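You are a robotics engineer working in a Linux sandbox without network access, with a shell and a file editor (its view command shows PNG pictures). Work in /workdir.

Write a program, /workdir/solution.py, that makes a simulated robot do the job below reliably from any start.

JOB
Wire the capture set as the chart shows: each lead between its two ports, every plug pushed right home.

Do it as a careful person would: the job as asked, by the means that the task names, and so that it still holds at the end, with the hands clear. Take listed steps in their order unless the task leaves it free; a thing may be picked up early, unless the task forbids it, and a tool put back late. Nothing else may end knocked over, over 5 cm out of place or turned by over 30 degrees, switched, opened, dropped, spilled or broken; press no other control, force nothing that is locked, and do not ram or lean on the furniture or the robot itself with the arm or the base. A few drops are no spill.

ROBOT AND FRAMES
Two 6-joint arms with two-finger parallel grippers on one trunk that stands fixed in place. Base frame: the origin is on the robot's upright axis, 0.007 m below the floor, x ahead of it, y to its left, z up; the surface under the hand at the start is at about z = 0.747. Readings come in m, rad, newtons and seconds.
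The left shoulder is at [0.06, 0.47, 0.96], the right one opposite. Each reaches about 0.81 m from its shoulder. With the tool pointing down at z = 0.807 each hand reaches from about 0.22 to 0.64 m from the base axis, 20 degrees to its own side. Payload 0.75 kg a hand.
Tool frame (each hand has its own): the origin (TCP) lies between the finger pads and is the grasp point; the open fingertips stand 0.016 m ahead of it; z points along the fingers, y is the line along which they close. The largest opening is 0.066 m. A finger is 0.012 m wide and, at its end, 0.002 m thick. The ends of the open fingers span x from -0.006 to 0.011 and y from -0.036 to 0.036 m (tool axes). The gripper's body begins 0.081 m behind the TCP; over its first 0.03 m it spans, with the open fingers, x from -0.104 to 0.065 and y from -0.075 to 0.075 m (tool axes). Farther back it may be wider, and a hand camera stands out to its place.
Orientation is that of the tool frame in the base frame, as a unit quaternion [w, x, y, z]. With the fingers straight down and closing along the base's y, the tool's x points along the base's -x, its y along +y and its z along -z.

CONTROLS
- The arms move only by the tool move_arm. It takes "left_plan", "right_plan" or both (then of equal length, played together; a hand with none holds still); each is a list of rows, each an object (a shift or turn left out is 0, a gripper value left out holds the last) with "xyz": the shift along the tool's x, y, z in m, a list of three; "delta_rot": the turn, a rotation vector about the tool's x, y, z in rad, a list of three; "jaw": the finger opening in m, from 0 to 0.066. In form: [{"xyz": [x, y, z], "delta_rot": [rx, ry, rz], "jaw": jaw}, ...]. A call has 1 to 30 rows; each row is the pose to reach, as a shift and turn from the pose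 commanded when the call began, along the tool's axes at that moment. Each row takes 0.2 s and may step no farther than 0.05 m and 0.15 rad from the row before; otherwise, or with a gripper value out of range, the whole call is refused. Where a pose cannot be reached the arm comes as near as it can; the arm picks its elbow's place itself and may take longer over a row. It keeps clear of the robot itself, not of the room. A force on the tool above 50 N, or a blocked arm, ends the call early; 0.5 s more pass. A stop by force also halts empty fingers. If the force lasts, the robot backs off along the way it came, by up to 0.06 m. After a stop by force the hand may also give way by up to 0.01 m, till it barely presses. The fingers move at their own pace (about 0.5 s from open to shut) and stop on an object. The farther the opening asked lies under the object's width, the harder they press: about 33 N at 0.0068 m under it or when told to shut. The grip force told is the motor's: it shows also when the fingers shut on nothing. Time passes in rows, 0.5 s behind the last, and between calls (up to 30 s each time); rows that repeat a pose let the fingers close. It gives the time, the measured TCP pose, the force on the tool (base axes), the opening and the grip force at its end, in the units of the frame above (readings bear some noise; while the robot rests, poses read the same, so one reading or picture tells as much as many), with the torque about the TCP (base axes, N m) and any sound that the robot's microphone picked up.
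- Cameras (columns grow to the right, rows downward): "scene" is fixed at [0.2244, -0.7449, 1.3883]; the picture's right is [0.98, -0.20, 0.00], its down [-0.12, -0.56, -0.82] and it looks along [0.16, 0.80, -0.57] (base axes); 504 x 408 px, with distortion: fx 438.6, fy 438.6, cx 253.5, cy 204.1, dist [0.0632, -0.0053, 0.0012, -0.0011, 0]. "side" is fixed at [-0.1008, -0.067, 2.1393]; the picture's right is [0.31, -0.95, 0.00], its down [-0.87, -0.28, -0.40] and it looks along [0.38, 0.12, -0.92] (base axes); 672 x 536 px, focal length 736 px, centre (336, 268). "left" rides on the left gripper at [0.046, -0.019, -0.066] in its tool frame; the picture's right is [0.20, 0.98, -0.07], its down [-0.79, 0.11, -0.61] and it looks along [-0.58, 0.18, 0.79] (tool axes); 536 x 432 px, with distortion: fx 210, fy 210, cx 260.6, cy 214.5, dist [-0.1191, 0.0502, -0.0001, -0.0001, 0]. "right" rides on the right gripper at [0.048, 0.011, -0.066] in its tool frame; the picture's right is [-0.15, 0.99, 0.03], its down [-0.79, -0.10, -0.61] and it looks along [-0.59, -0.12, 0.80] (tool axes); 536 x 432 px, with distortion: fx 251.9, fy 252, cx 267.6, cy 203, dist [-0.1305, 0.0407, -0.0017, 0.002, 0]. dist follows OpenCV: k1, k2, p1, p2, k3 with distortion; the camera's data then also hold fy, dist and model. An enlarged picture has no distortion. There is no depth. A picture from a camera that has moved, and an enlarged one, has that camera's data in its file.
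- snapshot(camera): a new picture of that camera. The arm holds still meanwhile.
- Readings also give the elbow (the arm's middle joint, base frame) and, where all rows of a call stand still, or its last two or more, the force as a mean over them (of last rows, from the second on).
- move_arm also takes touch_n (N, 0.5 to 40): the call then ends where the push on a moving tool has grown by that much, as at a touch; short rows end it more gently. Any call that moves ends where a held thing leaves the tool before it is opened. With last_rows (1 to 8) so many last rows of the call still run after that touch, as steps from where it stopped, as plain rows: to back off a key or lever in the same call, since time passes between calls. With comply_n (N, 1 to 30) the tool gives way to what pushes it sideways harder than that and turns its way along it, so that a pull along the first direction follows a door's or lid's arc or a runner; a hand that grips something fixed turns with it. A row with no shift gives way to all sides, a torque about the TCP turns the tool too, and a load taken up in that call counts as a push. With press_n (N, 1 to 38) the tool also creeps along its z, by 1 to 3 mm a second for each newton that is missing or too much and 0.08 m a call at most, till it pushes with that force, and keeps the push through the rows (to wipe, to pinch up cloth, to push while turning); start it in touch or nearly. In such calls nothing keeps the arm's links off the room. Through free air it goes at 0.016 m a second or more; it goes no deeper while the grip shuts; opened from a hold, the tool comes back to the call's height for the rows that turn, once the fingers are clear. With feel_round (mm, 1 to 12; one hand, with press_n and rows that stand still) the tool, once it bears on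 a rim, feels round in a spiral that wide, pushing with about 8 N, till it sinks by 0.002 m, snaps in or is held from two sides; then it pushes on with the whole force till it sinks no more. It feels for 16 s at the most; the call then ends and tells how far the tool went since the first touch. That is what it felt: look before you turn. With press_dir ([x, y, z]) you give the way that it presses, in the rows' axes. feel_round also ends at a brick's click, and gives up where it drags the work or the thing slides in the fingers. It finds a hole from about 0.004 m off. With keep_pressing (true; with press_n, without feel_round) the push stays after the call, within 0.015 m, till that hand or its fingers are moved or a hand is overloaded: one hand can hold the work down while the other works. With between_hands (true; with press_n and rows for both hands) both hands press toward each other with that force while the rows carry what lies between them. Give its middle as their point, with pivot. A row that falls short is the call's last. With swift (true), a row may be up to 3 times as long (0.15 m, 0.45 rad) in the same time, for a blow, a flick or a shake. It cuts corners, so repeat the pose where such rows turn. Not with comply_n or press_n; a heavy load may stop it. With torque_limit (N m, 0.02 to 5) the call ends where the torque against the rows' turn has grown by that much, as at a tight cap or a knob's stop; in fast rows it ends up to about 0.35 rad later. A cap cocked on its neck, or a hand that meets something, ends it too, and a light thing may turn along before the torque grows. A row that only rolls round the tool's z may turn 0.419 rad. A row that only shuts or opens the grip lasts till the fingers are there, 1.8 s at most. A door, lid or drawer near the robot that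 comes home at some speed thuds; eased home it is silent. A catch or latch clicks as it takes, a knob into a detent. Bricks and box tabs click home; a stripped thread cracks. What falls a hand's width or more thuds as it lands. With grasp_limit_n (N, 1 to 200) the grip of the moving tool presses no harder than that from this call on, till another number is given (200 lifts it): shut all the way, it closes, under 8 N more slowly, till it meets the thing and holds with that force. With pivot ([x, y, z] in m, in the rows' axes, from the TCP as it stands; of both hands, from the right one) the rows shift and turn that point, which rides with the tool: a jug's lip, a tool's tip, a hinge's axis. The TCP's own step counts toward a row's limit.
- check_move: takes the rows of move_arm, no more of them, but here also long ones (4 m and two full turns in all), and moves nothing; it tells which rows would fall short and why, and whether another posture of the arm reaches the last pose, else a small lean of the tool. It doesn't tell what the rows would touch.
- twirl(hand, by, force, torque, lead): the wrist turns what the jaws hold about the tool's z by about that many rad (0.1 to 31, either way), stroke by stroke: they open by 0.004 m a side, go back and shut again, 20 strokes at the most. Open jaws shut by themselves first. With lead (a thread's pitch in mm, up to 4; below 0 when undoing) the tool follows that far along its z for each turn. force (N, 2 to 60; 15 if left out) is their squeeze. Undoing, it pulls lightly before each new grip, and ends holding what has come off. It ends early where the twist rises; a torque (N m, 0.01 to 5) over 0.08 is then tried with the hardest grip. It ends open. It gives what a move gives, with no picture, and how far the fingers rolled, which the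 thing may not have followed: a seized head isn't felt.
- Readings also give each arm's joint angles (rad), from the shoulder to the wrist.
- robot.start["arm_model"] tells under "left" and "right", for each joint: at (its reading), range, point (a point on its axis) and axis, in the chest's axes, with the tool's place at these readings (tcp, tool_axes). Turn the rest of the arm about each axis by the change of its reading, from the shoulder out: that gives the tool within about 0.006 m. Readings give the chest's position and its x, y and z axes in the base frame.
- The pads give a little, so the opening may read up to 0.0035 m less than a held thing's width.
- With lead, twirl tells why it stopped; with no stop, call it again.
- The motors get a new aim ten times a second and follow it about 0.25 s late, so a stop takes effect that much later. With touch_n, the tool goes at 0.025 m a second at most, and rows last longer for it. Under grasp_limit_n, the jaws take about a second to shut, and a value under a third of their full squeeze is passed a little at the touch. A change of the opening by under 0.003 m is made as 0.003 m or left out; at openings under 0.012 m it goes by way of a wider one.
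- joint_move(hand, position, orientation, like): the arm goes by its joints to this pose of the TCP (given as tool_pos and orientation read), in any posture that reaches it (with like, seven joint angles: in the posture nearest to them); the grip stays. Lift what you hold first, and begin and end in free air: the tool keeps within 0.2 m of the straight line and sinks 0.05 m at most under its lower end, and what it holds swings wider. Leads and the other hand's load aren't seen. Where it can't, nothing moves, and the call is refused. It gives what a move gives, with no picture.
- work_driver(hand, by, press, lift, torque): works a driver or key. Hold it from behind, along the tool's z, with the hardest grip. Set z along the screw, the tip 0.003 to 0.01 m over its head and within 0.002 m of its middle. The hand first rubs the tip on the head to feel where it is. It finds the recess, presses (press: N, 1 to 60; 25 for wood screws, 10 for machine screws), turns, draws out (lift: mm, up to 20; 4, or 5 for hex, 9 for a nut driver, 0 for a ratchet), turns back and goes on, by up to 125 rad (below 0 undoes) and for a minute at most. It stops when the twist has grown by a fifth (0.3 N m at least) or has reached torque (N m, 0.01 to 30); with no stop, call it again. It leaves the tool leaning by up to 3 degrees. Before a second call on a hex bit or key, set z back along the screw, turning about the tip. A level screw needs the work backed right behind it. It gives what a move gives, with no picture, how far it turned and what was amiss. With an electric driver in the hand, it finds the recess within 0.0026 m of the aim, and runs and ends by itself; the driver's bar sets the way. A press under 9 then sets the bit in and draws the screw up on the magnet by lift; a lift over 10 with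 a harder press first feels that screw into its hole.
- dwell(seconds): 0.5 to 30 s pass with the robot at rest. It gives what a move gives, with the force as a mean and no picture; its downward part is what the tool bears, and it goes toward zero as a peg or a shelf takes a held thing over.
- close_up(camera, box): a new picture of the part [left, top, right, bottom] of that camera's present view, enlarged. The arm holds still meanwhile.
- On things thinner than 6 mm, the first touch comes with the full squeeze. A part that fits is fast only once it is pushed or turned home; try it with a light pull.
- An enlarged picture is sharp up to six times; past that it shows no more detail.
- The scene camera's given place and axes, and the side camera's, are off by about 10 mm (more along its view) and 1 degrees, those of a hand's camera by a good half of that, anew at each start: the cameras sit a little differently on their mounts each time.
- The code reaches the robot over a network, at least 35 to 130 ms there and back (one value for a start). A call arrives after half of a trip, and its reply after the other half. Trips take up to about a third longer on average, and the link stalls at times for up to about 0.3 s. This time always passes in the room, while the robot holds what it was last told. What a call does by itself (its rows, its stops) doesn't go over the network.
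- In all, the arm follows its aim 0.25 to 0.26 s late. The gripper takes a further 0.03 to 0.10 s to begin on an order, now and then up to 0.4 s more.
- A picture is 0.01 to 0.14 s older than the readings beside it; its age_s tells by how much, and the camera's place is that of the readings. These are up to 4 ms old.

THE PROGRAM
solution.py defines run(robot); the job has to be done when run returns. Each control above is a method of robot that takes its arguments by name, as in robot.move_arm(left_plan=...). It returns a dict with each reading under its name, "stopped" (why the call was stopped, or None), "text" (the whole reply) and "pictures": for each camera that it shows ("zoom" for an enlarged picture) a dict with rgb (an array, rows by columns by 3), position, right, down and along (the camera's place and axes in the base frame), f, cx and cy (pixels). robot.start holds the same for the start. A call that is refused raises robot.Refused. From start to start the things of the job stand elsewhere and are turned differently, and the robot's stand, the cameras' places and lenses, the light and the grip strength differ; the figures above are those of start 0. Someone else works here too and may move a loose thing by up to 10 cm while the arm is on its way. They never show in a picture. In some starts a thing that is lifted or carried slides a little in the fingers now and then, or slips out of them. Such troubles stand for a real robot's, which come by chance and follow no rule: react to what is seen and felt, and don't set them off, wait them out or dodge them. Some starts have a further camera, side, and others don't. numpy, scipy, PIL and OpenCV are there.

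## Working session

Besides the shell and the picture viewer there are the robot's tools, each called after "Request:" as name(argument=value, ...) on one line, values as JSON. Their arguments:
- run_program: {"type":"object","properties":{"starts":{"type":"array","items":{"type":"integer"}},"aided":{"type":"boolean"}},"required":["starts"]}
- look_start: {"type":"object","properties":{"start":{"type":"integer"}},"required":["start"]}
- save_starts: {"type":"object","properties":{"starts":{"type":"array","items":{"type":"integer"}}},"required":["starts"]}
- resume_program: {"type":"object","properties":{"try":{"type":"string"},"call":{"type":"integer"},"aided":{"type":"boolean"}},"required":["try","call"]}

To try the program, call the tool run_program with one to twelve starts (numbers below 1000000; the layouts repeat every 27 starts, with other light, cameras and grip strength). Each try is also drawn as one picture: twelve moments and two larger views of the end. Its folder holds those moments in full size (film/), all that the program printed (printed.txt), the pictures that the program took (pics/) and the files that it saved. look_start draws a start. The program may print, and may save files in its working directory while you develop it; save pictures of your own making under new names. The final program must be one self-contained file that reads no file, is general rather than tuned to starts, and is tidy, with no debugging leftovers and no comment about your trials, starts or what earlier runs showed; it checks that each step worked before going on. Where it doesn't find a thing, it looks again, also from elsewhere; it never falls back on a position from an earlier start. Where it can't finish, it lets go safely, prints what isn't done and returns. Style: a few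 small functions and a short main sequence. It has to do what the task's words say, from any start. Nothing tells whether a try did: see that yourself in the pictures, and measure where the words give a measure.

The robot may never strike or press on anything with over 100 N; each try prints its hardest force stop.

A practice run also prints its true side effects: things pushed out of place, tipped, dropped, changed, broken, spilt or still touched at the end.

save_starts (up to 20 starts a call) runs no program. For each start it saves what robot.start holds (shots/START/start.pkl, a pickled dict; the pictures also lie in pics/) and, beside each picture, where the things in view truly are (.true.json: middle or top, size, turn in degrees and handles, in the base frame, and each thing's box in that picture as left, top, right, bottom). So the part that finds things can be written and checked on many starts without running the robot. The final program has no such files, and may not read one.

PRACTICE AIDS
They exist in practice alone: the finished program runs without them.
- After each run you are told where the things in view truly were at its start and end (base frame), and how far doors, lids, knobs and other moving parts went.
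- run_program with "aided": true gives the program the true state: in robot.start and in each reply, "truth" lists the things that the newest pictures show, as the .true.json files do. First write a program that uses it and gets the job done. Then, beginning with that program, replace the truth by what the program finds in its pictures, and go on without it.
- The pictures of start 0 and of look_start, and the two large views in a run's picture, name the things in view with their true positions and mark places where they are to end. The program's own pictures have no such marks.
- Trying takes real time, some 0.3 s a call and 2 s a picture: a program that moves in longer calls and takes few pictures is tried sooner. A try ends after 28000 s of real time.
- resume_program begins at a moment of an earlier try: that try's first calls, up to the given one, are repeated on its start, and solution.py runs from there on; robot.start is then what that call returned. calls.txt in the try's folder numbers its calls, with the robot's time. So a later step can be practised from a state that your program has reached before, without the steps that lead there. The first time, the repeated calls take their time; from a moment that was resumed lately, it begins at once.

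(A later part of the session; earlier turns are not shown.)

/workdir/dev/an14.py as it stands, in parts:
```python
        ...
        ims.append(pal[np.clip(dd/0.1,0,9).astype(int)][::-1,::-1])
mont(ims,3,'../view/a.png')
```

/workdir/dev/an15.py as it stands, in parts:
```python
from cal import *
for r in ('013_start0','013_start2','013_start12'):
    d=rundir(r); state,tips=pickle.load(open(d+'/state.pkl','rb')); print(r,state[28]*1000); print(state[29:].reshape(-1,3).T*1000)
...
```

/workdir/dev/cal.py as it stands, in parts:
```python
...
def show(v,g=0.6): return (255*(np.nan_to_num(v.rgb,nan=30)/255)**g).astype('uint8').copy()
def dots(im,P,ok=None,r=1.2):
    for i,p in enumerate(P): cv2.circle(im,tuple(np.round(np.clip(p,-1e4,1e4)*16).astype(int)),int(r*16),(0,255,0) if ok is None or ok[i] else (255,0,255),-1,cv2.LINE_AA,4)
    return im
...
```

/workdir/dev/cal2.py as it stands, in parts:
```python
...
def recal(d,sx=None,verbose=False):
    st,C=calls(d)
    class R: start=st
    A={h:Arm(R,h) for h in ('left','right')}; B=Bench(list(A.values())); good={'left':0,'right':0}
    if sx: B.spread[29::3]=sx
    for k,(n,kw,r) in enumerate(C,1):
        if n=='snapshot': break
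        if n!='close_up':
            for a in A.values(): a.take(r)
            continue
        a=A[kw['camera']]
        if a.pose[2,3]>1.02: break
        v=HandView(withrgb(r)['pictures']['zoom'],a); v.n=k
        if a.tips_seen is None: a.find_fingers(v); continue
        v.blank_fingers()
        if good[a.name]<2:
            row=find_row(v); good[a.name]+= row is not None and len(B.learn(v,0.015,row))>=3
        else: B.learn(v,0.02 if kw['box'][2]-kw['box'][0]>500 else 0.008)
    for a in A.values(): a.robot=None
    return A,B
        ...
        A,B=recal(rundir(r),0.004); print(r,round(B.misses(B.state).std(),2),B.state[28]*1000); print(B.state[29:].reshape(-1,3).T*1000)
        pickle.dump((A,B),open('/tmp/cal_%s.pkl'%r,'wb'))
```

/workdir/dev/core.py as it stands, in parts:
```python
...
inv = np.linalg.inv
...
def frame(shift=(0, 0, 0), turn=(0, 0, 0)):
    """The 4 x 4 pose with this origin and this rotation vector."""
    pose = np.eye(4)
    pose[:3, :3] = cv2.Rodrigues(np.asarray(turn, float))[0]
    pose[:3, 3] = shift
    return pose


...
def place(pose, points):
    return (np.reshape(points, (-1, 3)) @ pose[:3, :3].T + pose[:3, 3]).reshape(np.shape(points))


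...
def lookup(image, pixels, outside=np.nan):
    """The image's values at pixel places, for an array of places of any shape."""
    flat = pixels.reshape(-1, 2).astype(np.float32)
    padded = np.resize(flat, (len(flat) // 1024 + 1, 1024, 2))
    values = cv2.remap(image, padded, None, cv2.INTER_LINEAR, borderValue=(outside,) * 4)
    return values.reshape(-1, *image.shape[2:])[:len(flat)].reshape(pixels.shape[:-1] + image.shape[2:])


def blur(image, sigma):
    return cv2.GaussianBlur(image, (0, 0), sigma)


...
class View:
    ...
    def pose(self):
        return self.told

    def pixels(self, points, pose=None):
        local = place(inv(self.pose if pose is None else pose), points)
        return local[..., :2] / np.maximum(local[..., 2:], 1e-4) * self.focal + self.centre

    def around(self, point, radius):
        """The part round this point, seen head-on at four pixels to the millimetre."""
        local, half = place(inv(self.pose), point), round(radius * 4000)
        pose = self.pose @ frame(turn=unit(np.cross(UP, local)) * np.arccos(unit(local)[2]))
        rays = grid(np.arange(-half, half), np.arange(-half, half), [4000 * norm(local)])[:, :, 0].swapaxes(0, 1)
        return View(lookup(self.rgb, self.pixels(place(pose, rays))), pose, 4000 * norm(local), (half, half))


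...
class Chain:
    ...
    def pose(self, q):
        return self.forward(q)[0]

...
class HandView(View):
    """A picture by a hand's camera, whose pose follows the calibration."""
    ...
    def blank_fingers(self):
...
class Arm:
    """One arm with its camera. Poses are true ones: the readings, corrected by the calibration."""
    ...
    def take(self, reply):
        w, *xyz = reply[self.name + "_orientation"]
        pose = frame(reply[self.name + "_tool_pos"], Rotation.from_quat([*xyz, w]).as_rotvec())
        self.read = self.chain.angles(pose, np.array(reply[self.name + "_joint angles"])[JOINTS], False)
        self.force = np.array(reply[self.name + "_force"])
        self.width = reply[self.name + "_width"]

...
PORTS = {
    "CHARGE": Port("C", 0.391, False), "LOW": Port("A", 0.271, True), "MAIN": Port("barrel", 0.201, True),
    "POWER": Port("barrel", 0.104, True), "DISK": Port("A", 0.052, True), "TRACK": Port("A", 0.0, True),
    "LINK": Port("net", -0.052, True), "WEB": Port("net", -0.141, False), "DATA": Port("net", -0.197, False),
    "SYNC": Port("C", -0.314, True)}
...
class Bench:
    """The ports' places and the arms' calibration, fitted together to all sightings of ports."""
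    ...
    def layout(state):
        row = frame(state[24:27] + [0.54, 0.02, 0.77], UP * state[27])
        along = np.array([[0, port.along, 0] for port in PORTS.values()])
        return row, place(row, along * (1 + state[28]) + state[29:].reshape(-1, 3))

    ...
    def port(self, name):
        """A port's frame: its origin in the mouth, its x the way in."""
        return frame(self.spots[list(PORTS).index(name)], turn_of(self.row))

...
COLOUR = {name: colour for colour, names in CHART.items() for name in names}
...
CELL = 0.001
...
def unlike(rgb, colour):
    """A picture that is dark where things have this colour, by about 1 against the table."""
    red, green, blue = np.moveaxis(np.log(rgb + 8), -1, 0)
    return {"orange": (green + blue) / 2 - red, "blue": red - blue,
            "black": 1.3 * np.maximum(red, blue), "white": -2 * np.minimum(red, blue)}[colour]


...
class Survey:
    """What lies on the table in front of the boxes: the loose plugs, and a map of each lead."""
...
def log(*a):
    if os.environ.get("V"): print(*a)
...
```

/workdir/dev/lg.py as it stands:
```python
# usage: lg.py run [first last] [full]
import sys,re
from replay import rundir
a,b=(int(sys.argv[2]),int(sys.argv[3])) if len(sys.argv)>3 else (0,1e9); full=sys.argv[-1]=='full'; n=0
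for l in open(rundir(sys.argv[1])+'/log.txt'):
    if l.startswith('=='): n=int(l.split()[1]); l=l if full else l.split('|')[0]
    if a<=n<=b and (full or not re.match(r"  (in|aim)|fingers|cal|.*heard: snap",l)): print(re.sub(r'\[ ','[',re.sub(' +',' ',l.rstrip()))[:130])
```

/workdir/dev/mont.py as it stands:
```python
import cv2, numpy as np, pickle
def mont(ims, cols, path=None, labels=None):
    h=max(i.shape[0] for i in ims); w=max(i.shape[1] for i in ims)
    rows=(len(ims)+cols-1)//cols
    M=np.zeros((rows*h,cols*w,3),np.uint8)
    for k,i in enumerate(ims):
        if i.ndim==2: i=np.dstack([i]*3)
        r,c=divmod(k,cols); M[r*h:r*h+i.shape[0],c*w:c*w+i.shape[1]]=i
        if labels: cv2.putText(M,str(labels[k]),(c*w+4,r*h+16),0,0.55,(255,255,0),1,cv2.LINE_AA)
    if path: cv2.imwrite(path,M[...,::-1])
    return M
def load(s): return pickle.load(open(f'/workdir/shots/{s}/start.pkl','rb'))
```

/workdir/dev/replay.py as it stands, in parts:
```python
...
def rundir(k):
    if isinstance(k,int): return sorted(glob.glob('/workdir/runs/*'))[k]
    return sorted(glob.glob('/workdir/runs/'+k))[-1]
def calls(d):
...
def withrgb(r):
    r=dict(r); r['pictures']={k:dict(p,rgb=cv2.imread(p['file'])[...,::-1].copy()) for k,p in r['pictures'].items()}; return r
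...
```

```bash
cd /workdir/dev; sed -i 's/if sx: B.spread\[29::3\]=sx/if sx: B.spread[[29,31,56,58]]=sx/' cal2.py; python3 cal2.py 013_start0 013_start2 013_start12 010_start1 010_start13 010_start17; cat > v2.py <<'E'
from cal2 import *
from mont import *
ims=[];lab=[]
for r in ('013_start12','013_start0','010_start17'):
    A,B=pickle.load(open('/tmp/cal_%s.pkl'%r,'rb'))
    for name in ('CHARGE','SYNC','LOW'):
        i=list(PORTS).index(name)
        for v,w,px in [s for s in B.sightings if i in s[1]][-3:]:
            u=v.around(B.spots[i],0.016); im=cv2.resize(show(u),None,fx=1.8,fy=1.8,interpolation=cv2.INTER_CUBIC); dots(im,[np.array([64.5*1.8-.5]*2)]); ims.append(im[::-1,::-1].copy())
            e=place(inv(B.port(name)),v.pose[:3,3]); lab.append('el%.0f az%.0f'%(np.degrees(np.arctan2(e[2],-e[0])),np.degrees(np.arctan2(e[1],-e[0]))))
mont(ims,9,'../view/a.png',lab)
E
python3 v2.py
```

```text
013_start0 0.31 -0.44372817039906426
[[ 2.6  0.   0.  -0.1 -0.1 -0.   0.1 -0.   0.   2.1]
 [ 0.5 -0.2 -0.1 -0.1 -0.2 -0.3 -0.  -0.1 -0.   0.4]
 [-1.8 -0.1 -0.1 -0.1 -0.1 -0.1  0.1  0.2  0.2 -0.4]]
013_start2 47.33 -0.527258921514318
[[ 0.4 -0.1  0.2 -0.2 -0.1  0.4  0.  -0.1 -0.1  3.1]
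 [-0.   0.2 -0.1 -0.2 -0.1  0.1  0.1  0.1  0.1 -0.1]
 [ 0.5  0.5  0.3  0.1 -0.1 -0.4 -0.1 -0.1 -0.1 -1.8]]
013_start12 0.35 -1.1428688471325932
[[ 2.7 -0.1  0.2  0.1 -0.2  0.  -0.1 -0.1  0.1  4.8]
 [ 0.  -0.2 -0.   0.1  0.1  0.   0.1 -0.1  0.1 -0.1]
 [-2.8 -0.2 -0.1  0.1  0.1  0.1  0.1 -0.  -0.  -2.8]]
010_start1 0.4 -0.2195372098358446
[[ 1.4 -0.1  0.   0.2 -0.   0.  -0.   0.1 -0.2  2. ]
 [ 0.4  0.1 -0.  -0.4 -0.4 -0.4 -0.   0.4  0.3 -0. ]
 [-1.3 -0.   0.1  0.   0.1  0.4  0.3 -0.6 -0.3 -1.7]]
010_start13 0.25 -1.0433883427495407
[[ 1.  -0.1  0.   0.1 -0.  -0.1  0.   0.  -0.1  2.1]
 [-0.1 -0.1  0.1 -0.  -0.   0.1  0.1  0.2  0.  -0.2]
 [-0.9  0.1  0.1  0.1  0.1  0.1 -0.  -0.3 -0.2 -1.6]]
010_start17 0.37 0.9390903263237158
[[-0.7 -0.2 -0.2  0.1  0.2  0.3  0.2 -0.2 -0.2 -0.8]
 [ 0.7  0.  -0.2 -0.4 -0.4 -0.2 -0.  -0.   0.   0.5]
 [ 0.5  0.2  0.2  0.2 -0.1 -0.2 -0.1 -0.1 -0.   0.3]]
```

View /workdir/view/a.png

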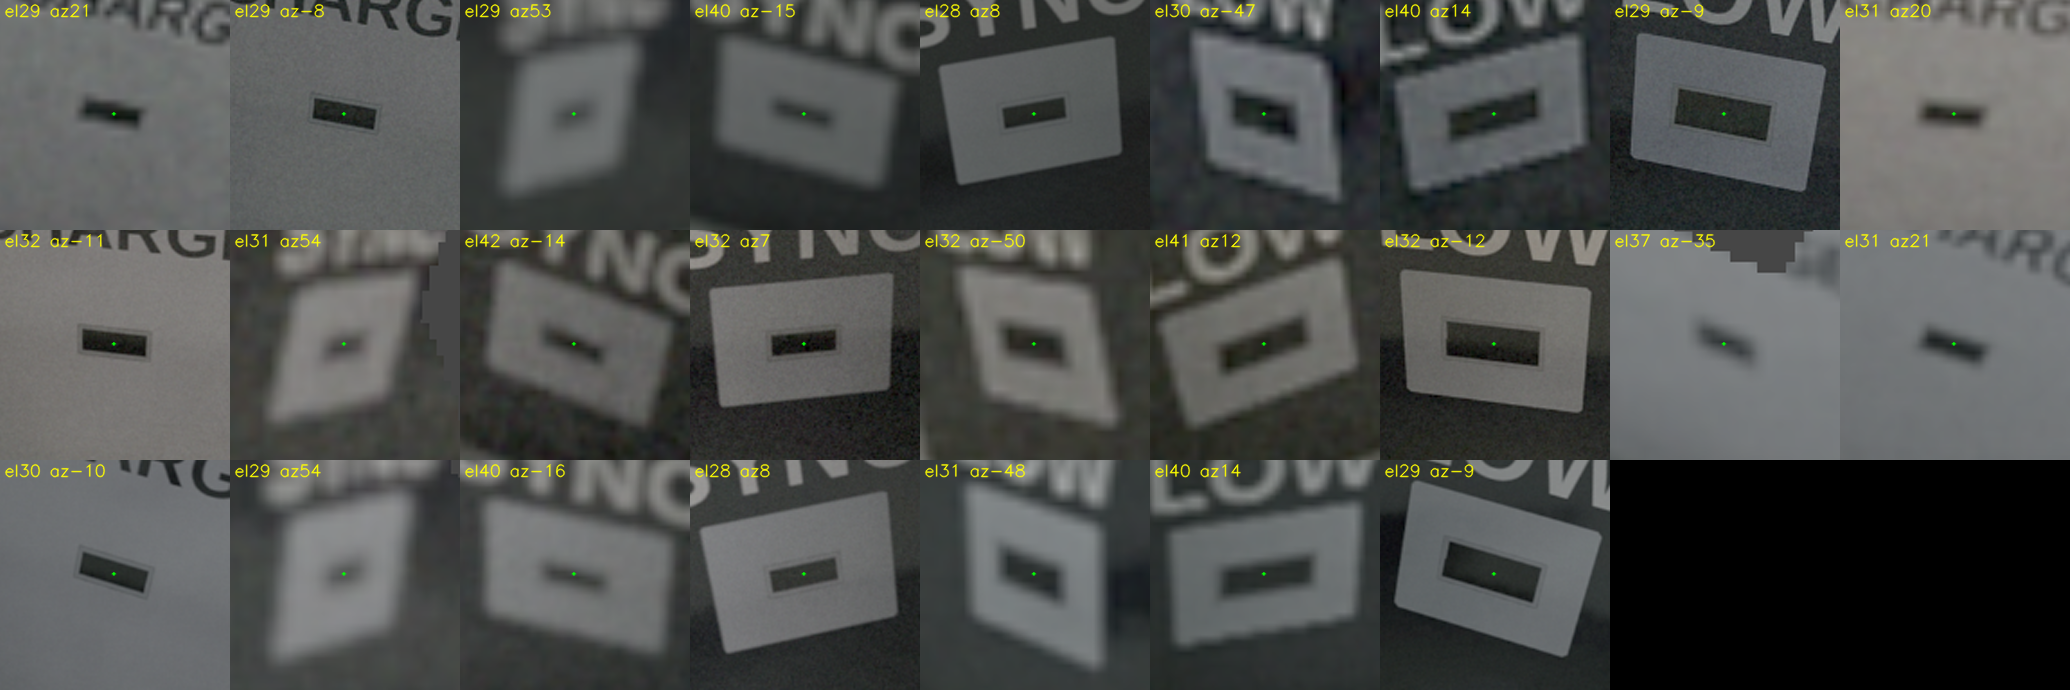

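```bash
cd /workdir/dev; python3 lg.py 013_start2 338 338 full | tail -n +7 | head -42;  python3 lg.py 013_start2 123 123 full | tail -n +7;  python3 lg.py 013_start12 233 233 full | tail -n +7 | cut -c1-60
```

```text
 aim [-0.4 0.8 0.7]
 aim [-0.2 0.2 -0.6]
 in 0 [-6.8 1.1 -4.3] [-15.7 5. 3.9] 0.016
 in 3 [-7.1 0.8 -4.5] [2.6 -3.5 -5.5] 0.016
 in 6 [-7. 0.8 -4.4] [-1.8 -3.1 -5.6] 0.016
 in 9 [-6.9 0.7 -4.4] [-6. -0.4 -5.5] 0.016
 end 12 False [-6.9 0.7 -4.4] [-6. -0.4 -5.5] 0.016
 aim [1.8 0. 2. ]
 aim [-0.5 -0.2 -0.9]
 aim [-0. -0.5 -0.6]
 in 0 [-7.1 -0.9 -3.1] [-11.3 3.1 4.5] 0.0158
 in 3 [-7.1 -1.1 -3.4] [-3.2 -1.4 -3.2] 0.0158
 in 6 [-7.1 -1.1 -3.4] [-6.9 -0.1 -3. ] 0.0158
 in 9 [-7. -1.2 -3.3] [-10.4 -0.3 -6.8] 0.0158
 end 12 False [-7. -1.2 -3.3] [-10.4 -0.3 -6.8] 0.0158
 aim [1.6 -0.1 0.9]
 aim [-0.1 -0.3 0.5]
 in 0 [-5.1 -0.4 -0.6] [-10.1 2.7 3.1] 0.0158
 in 3 [-4.6 -0.6 -0.6] [-12.1 4.1 0.2] 0.0158
 in 6 [-4.2 -0.6 -0.6] [-13.2 1.8 -2.4] 0.0158
 in 9 [-3.5 -0.7 -0.5] [-18.6 6.5 -4.8] 0.0158
 in 12 [-3.5 -0.7 -0.7] [-17.8 1.5 -5.8] 0.0158
 in 15 [-3.5 -0.8 -0.8] [-17.5 2.4 -5.8] 0.0158
 in 18 [-3.4 -0.9 -0.6] [-18.7 -0.3 -10.6] 0.0158
 in 21 [-3.2 -0.9 -0.4] [-27.5 4.6 -9.3] 0.0158
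 in 24 [-3.1 -1.1 -0.3] [-34.6 8.9 -7.5] 0.0158
 in 27 [-2.9 -1. -0.2] [-35.6 7.9 -6. ] 0.0158
 in 30 [-2.3 -0.8 0.5] [-38.3 6.6 -4.1] 0.0158
 end 33 False [-2.2 -0.9 0.6] [-44.9 10.3 -4.1] 0.0158
 aim [0.8 0.4 0.3]
 in 0 [-6.5 -0.3 -2. ] [-12.9 3.9 3.8] 0.0158
 in 3 [-6.6 -0.4 -2.3] [1.2 -3.1 -2.7] 0.0158
 in 6 [-6.6 -0.5 -2.4] [-2.8 -2. -5.1] 0.0158
 in 9 [-6.6 -0.5 -2.4] [-6.8 -1.5 -6.6] 0.0158
 end 12 False [-6.6 -0.5 -2.4] [-6.8 -1.5 -6.6] 0.0158
 aim [1.2 -0.6 0.2]
 in 0 [-6.4 -1.6 -1.8] [-14.8 3.2 4.3] 0.0158
 in 3 [-6.6 -1.6 -2. ] [2.9 -4.5 -4.4] 0.0158
 in 6 [-6.5 -1.6 -2. ] [-5.3 -2.4 -4.6] 0.0158
 in 9 [-6.5 -1.6 -2.1] [-6.8 -0.5 -5.7] 0.0158
 end 12 False [-6.5 -1.6 -2.1] [-6.8 -0.5 -5.7] 0.0158
 TROUBLE the white plug doesn't go into LOW 400
 aim [-0.6 0.7 -1.6]
 aim [-0.3 -0.1 -0.2]
 in 0 [-8. -1.3 -0. ] [-17.6 19.5 4.6] 0.0158
 in 3 [-8. -1. -0.4] [4.3 -12.7 -0.3] 0.0158
 in 6 [-7.7 -1.1 -0.3] [-1.3 -7.4 -3.4] 0.0158
 in 9 [-6.9 -1.1 -0.5] [-2.2 -12. -4.3] 0.0158
 end 12 False [-6.9 -1.1 -0.5] [-2.2 -12. -4.3] 0.0158
 aim [0.7 -1.1 -0.2]
 aim [0. -0.2 -0.2]
 in 0 [-9.7 -3.5 -2.4] [-15.3 14. 2.9] 0.0158
 in 3 [-10.4 -1.4 -4.8] [4.7 -14.8 -3.6] 0.0158
 in 6 [-10.4 -0.5 -3.9] [1.8 -11.6 -5.1] 0.0158
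 in 9 [-10.3 -0.1 -2.3] [-0.4 -11.1 -1.7] 0.0158
 end 12 False [-10.3 -0.1 -2.3] [-0.4 -11.1 -1.7] 0.0158
 aim [0.8 -0.8 0.7]
 aim [-0.3 -0.3 0.2]
 in 0 [-8.3 -1.1 -1.4] [-14.6 16.2 4.5] 0.0158
 in 3 [-8. -1. -1.6] [0.5 -7.3 -2.7] 0.0158
 in 6 [-7.6 -0.9 -1.6] [2.5 -14.2 -2.8] 0.0158
 in 9 [-6.1 -1. -1.5] [-19.5 14.5 0.7] 0.0158
 in 12 [-5.7 -1.3 -1.4] [-13. 2.9 -3.4] 0.0158
 in 15 [-5.9 -1.4 -1.6] [-6.2 -11.2 -7.8] 0.0158
 in 18 [-5.3 -1.6 -1.4] [-10.6 -6.9 -8.9] 0.0158
 in 21 [-3.1 -1.4 -1.1] [-6.6 -13.5 -10.8] 0.0158
 [165] ['heard: snap']
 in 24 [-0.6 -1.7 -1.1] [-35.1 15.1 -3.2] 0.0158
 end 27 True [-0.4 -2.6 -1.2] [-41.6 20. -3.6] 0.0158
 home? TRACK 170 0.93 [0.3 -0.1] T[-10.5 -1.1 1.7] a0 t-2
 aim [-0.4 -0.6 -3.8]
 aim [-0.5 -1.1 0.7]
 aim [0.3 -0.3 0. ]
 in 0 [-11.9 0.5 -1.2] [-18.7 -11.4 8. ] 0.0139
 in 3 [-10.9 0.4 -4.8] [0.4 5.9 5.3] 0.0139
 in 6 [-10.8 0.1 -4.4] [-11. -3.4 -0.5] 0.0139
 in 9 [-9.8 -0.3 -4.1] [-13.9 -1.5 -5.2] 0.0139
 end 12 False [-9.8 -0.3 -4.1] [-13.9 -1.5 -5.2] 0.0139
 aim [0.2 0.1 -1.1]
 aim [0.2 -0.4 -1.8]
 aim [-3.1 -0.4 -2.9]
 aim [0.6 -0.7 0.3]
 in 0 [-9.7 0.3 -1.1] [-17.2 -8.9 5.6] 0.0139
 in 3 [-9.5 0.4 -1.5] [-8.1 -1.4 9.3] 0.0139
 in 6 [-9.7 0.2 -1.7] [-10.4 -0.4 5.7] 0.0139
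 in 9 [-9.4 0.2 -1.8] [-11.6 1.9 4.7] 0.0139
 in 12 [-9.3 0.2 -1.9] [-16.7 -3. 4.8] 0.0139
 in 15 [-7.3 0.2 -1.6] [-14.9 1.4 0. ] 0.0139
 in 18 [-6. 0.4 -1.1] [-32.2 -10.9 0.2] 0.0139
 in 21 [-5.4 0.1 -1.1] [-36.2 -8.6 0.5] 0.0139
 in 24 [-4.9 0.2 -1.2] [-27.3 -1.4 0.3] 0.0139
 in 27 [4. -0.2 3.4] [-25.3 -3.9 -5.5] 0.0143
 [274] ['stopped in row 2 (right hand): the force on the too
 TROUBLE the right arm stopped in row 2 (right hand): the fo
```

```bash
cd /workdir/dev; python3 - <<'E'
from replay import *
st,L=calls(rundir('013_start12'))
for n in range(93,112):
    c=L[n-1]; T=[t for t in c[2].get('truth') or [] if t['name']=='white plug']
    print(n,c[0],T[:1] and (T[0]['centre'],T[0]['tilt']),c[2].get('left_gripper_force'))
for r in ('013_start0','013_start2'):
    st,L=calls(rundir(r)); print(max(c[2].get('left_gripper_force',0) for c in L))
E
```

```text
93 move_arm ([0.427, 0.181, 0.741], 87) 33.2
94 close_up ([0.427, 0.181, 0.741], 87) None
95 move_arm ([0.428, 0.181, 0.762], 87) 32.8
96 move_arm ([0.428, 0.182, 0.79], 87) 33.5
97 move_arm ([0.536, 0.443, 0.79], 87) 32.9
98 close_up ([0.536, 0.443, 0.79], 87) None
99 move_arm ([0.556, 0.441, 0.768], 87) 33.2
100 move_arm ([0.575, 0.439, 0.769], 87) 32.2
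101 move_arm ([0.583, 0.439, 0.769], 87) 33.3
102 move_arm ([0.583, 0.439, 0.769], 86) 33.3
103 move_arm ([0.583, 0.439, 0.769], 86) 32.9
104 move_arm ([0.583, 0.439, 0.769], 86) 32.9
105 move_arm ([0.583, 0.439, 0.769], 86) 33.2
106 move_arm ([0.583, 0.439, 0.769], 86) 32.7
107 move_arm ([0.583, 0.439, 0.769], 85) 33.2
108 move_arm ([0.584, 0.439, 0.771], 81) 32.7
109 move_arm ([0.588, 0.438, 0.781], 48) 32.7
110 move_arm ([0.588, 0.438, 0.78], 42) 33.0
111 move_arm ([0.538, 0.442, 0.792], 44) 33.0
33.7
34.1
```

```bash
cd /workdir/dev; cat >> cal.py <<'E'
def session(r):
    d=rundir(r); st,L=calls(d); state,tips=pickle.load(open(d+'/state.pkl','rb'))
    class R: start=st
    A={h:Arm(R,h) for h in ('left','right')}; B=Bench(list(A.values())); B.state[:len(state)]=state; B.row,B.spots=B.layout(B.state)
    for arm,own,t in zip(B.arms,state[:24].reshape(2,12),tips): arm.offsets,arm.mount,arm.tips_seen=own[:6],arm.told_mount@frame(own[6:9],own[9:]),t
    def view(n):
        c=L[n-1]; a=A[c[1]['camera']]; a.take(next(x[2] for x in L[n-1::-1] if 'left_width' in x[2]))
        v=HandView(withrgb(c[2])['pictures']['zoom'],a); v.raw=v.rgb.copy(); v.blank_fingers(); v.truth=c[2].get('truth'); return v
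    return B,view,L,open(d+'/log.txt').read().split('\n')
E
cat > v3.py <<'E'
from cal import *
from mont import *
ims=[];lab=[]
pal=np.array([(0,0,0),(0,0,255),(0,200,255),(0,255,0),(255,255,0),(255,0,0),(255,255,255)],np.uint8)
for r in ('013_start0','013_start2','013_start12'):
    B,view,L,lg=session(r); S=Survey(B,list(COLOUR))
    for n in [int(l.split()[1]) for l in lg if l.startswith(' hover')][:9]:
        v=view(n); c=place(inv(S.origin),v.arm.pose[:3,3])/CELL; i,j=int(c[0]),int(c[1])
        rgb=lookup(v.rgb,v.pixels(S.points)); image = unlike(blur(rgb, 0.7), 'black'); image = np.uint8(np.clip(np.nan_to_num(image - np.nanmedian(image)) * 40 + 128, 0, 255))
        dd=(cv2.medianBlur(image,41)-image.astype(float))/40
        w=np.s_[max(i-45,0):i+45,j-40:j+40]; v.rgb=rgb
        ims.append(cv2.resize(np.vstack([show(v)[w][::-1,::-1],pal[np.clip(dd/0.2-1,0,6).astype(int)][w][::-1,::-1]]),None,fx=2.3,fy=2.3,interpolation=0)); lab.append(n)
mont(ims,9,'../view/a.png',lab)
E
python3 v3.py
```

```text
(no output)
```

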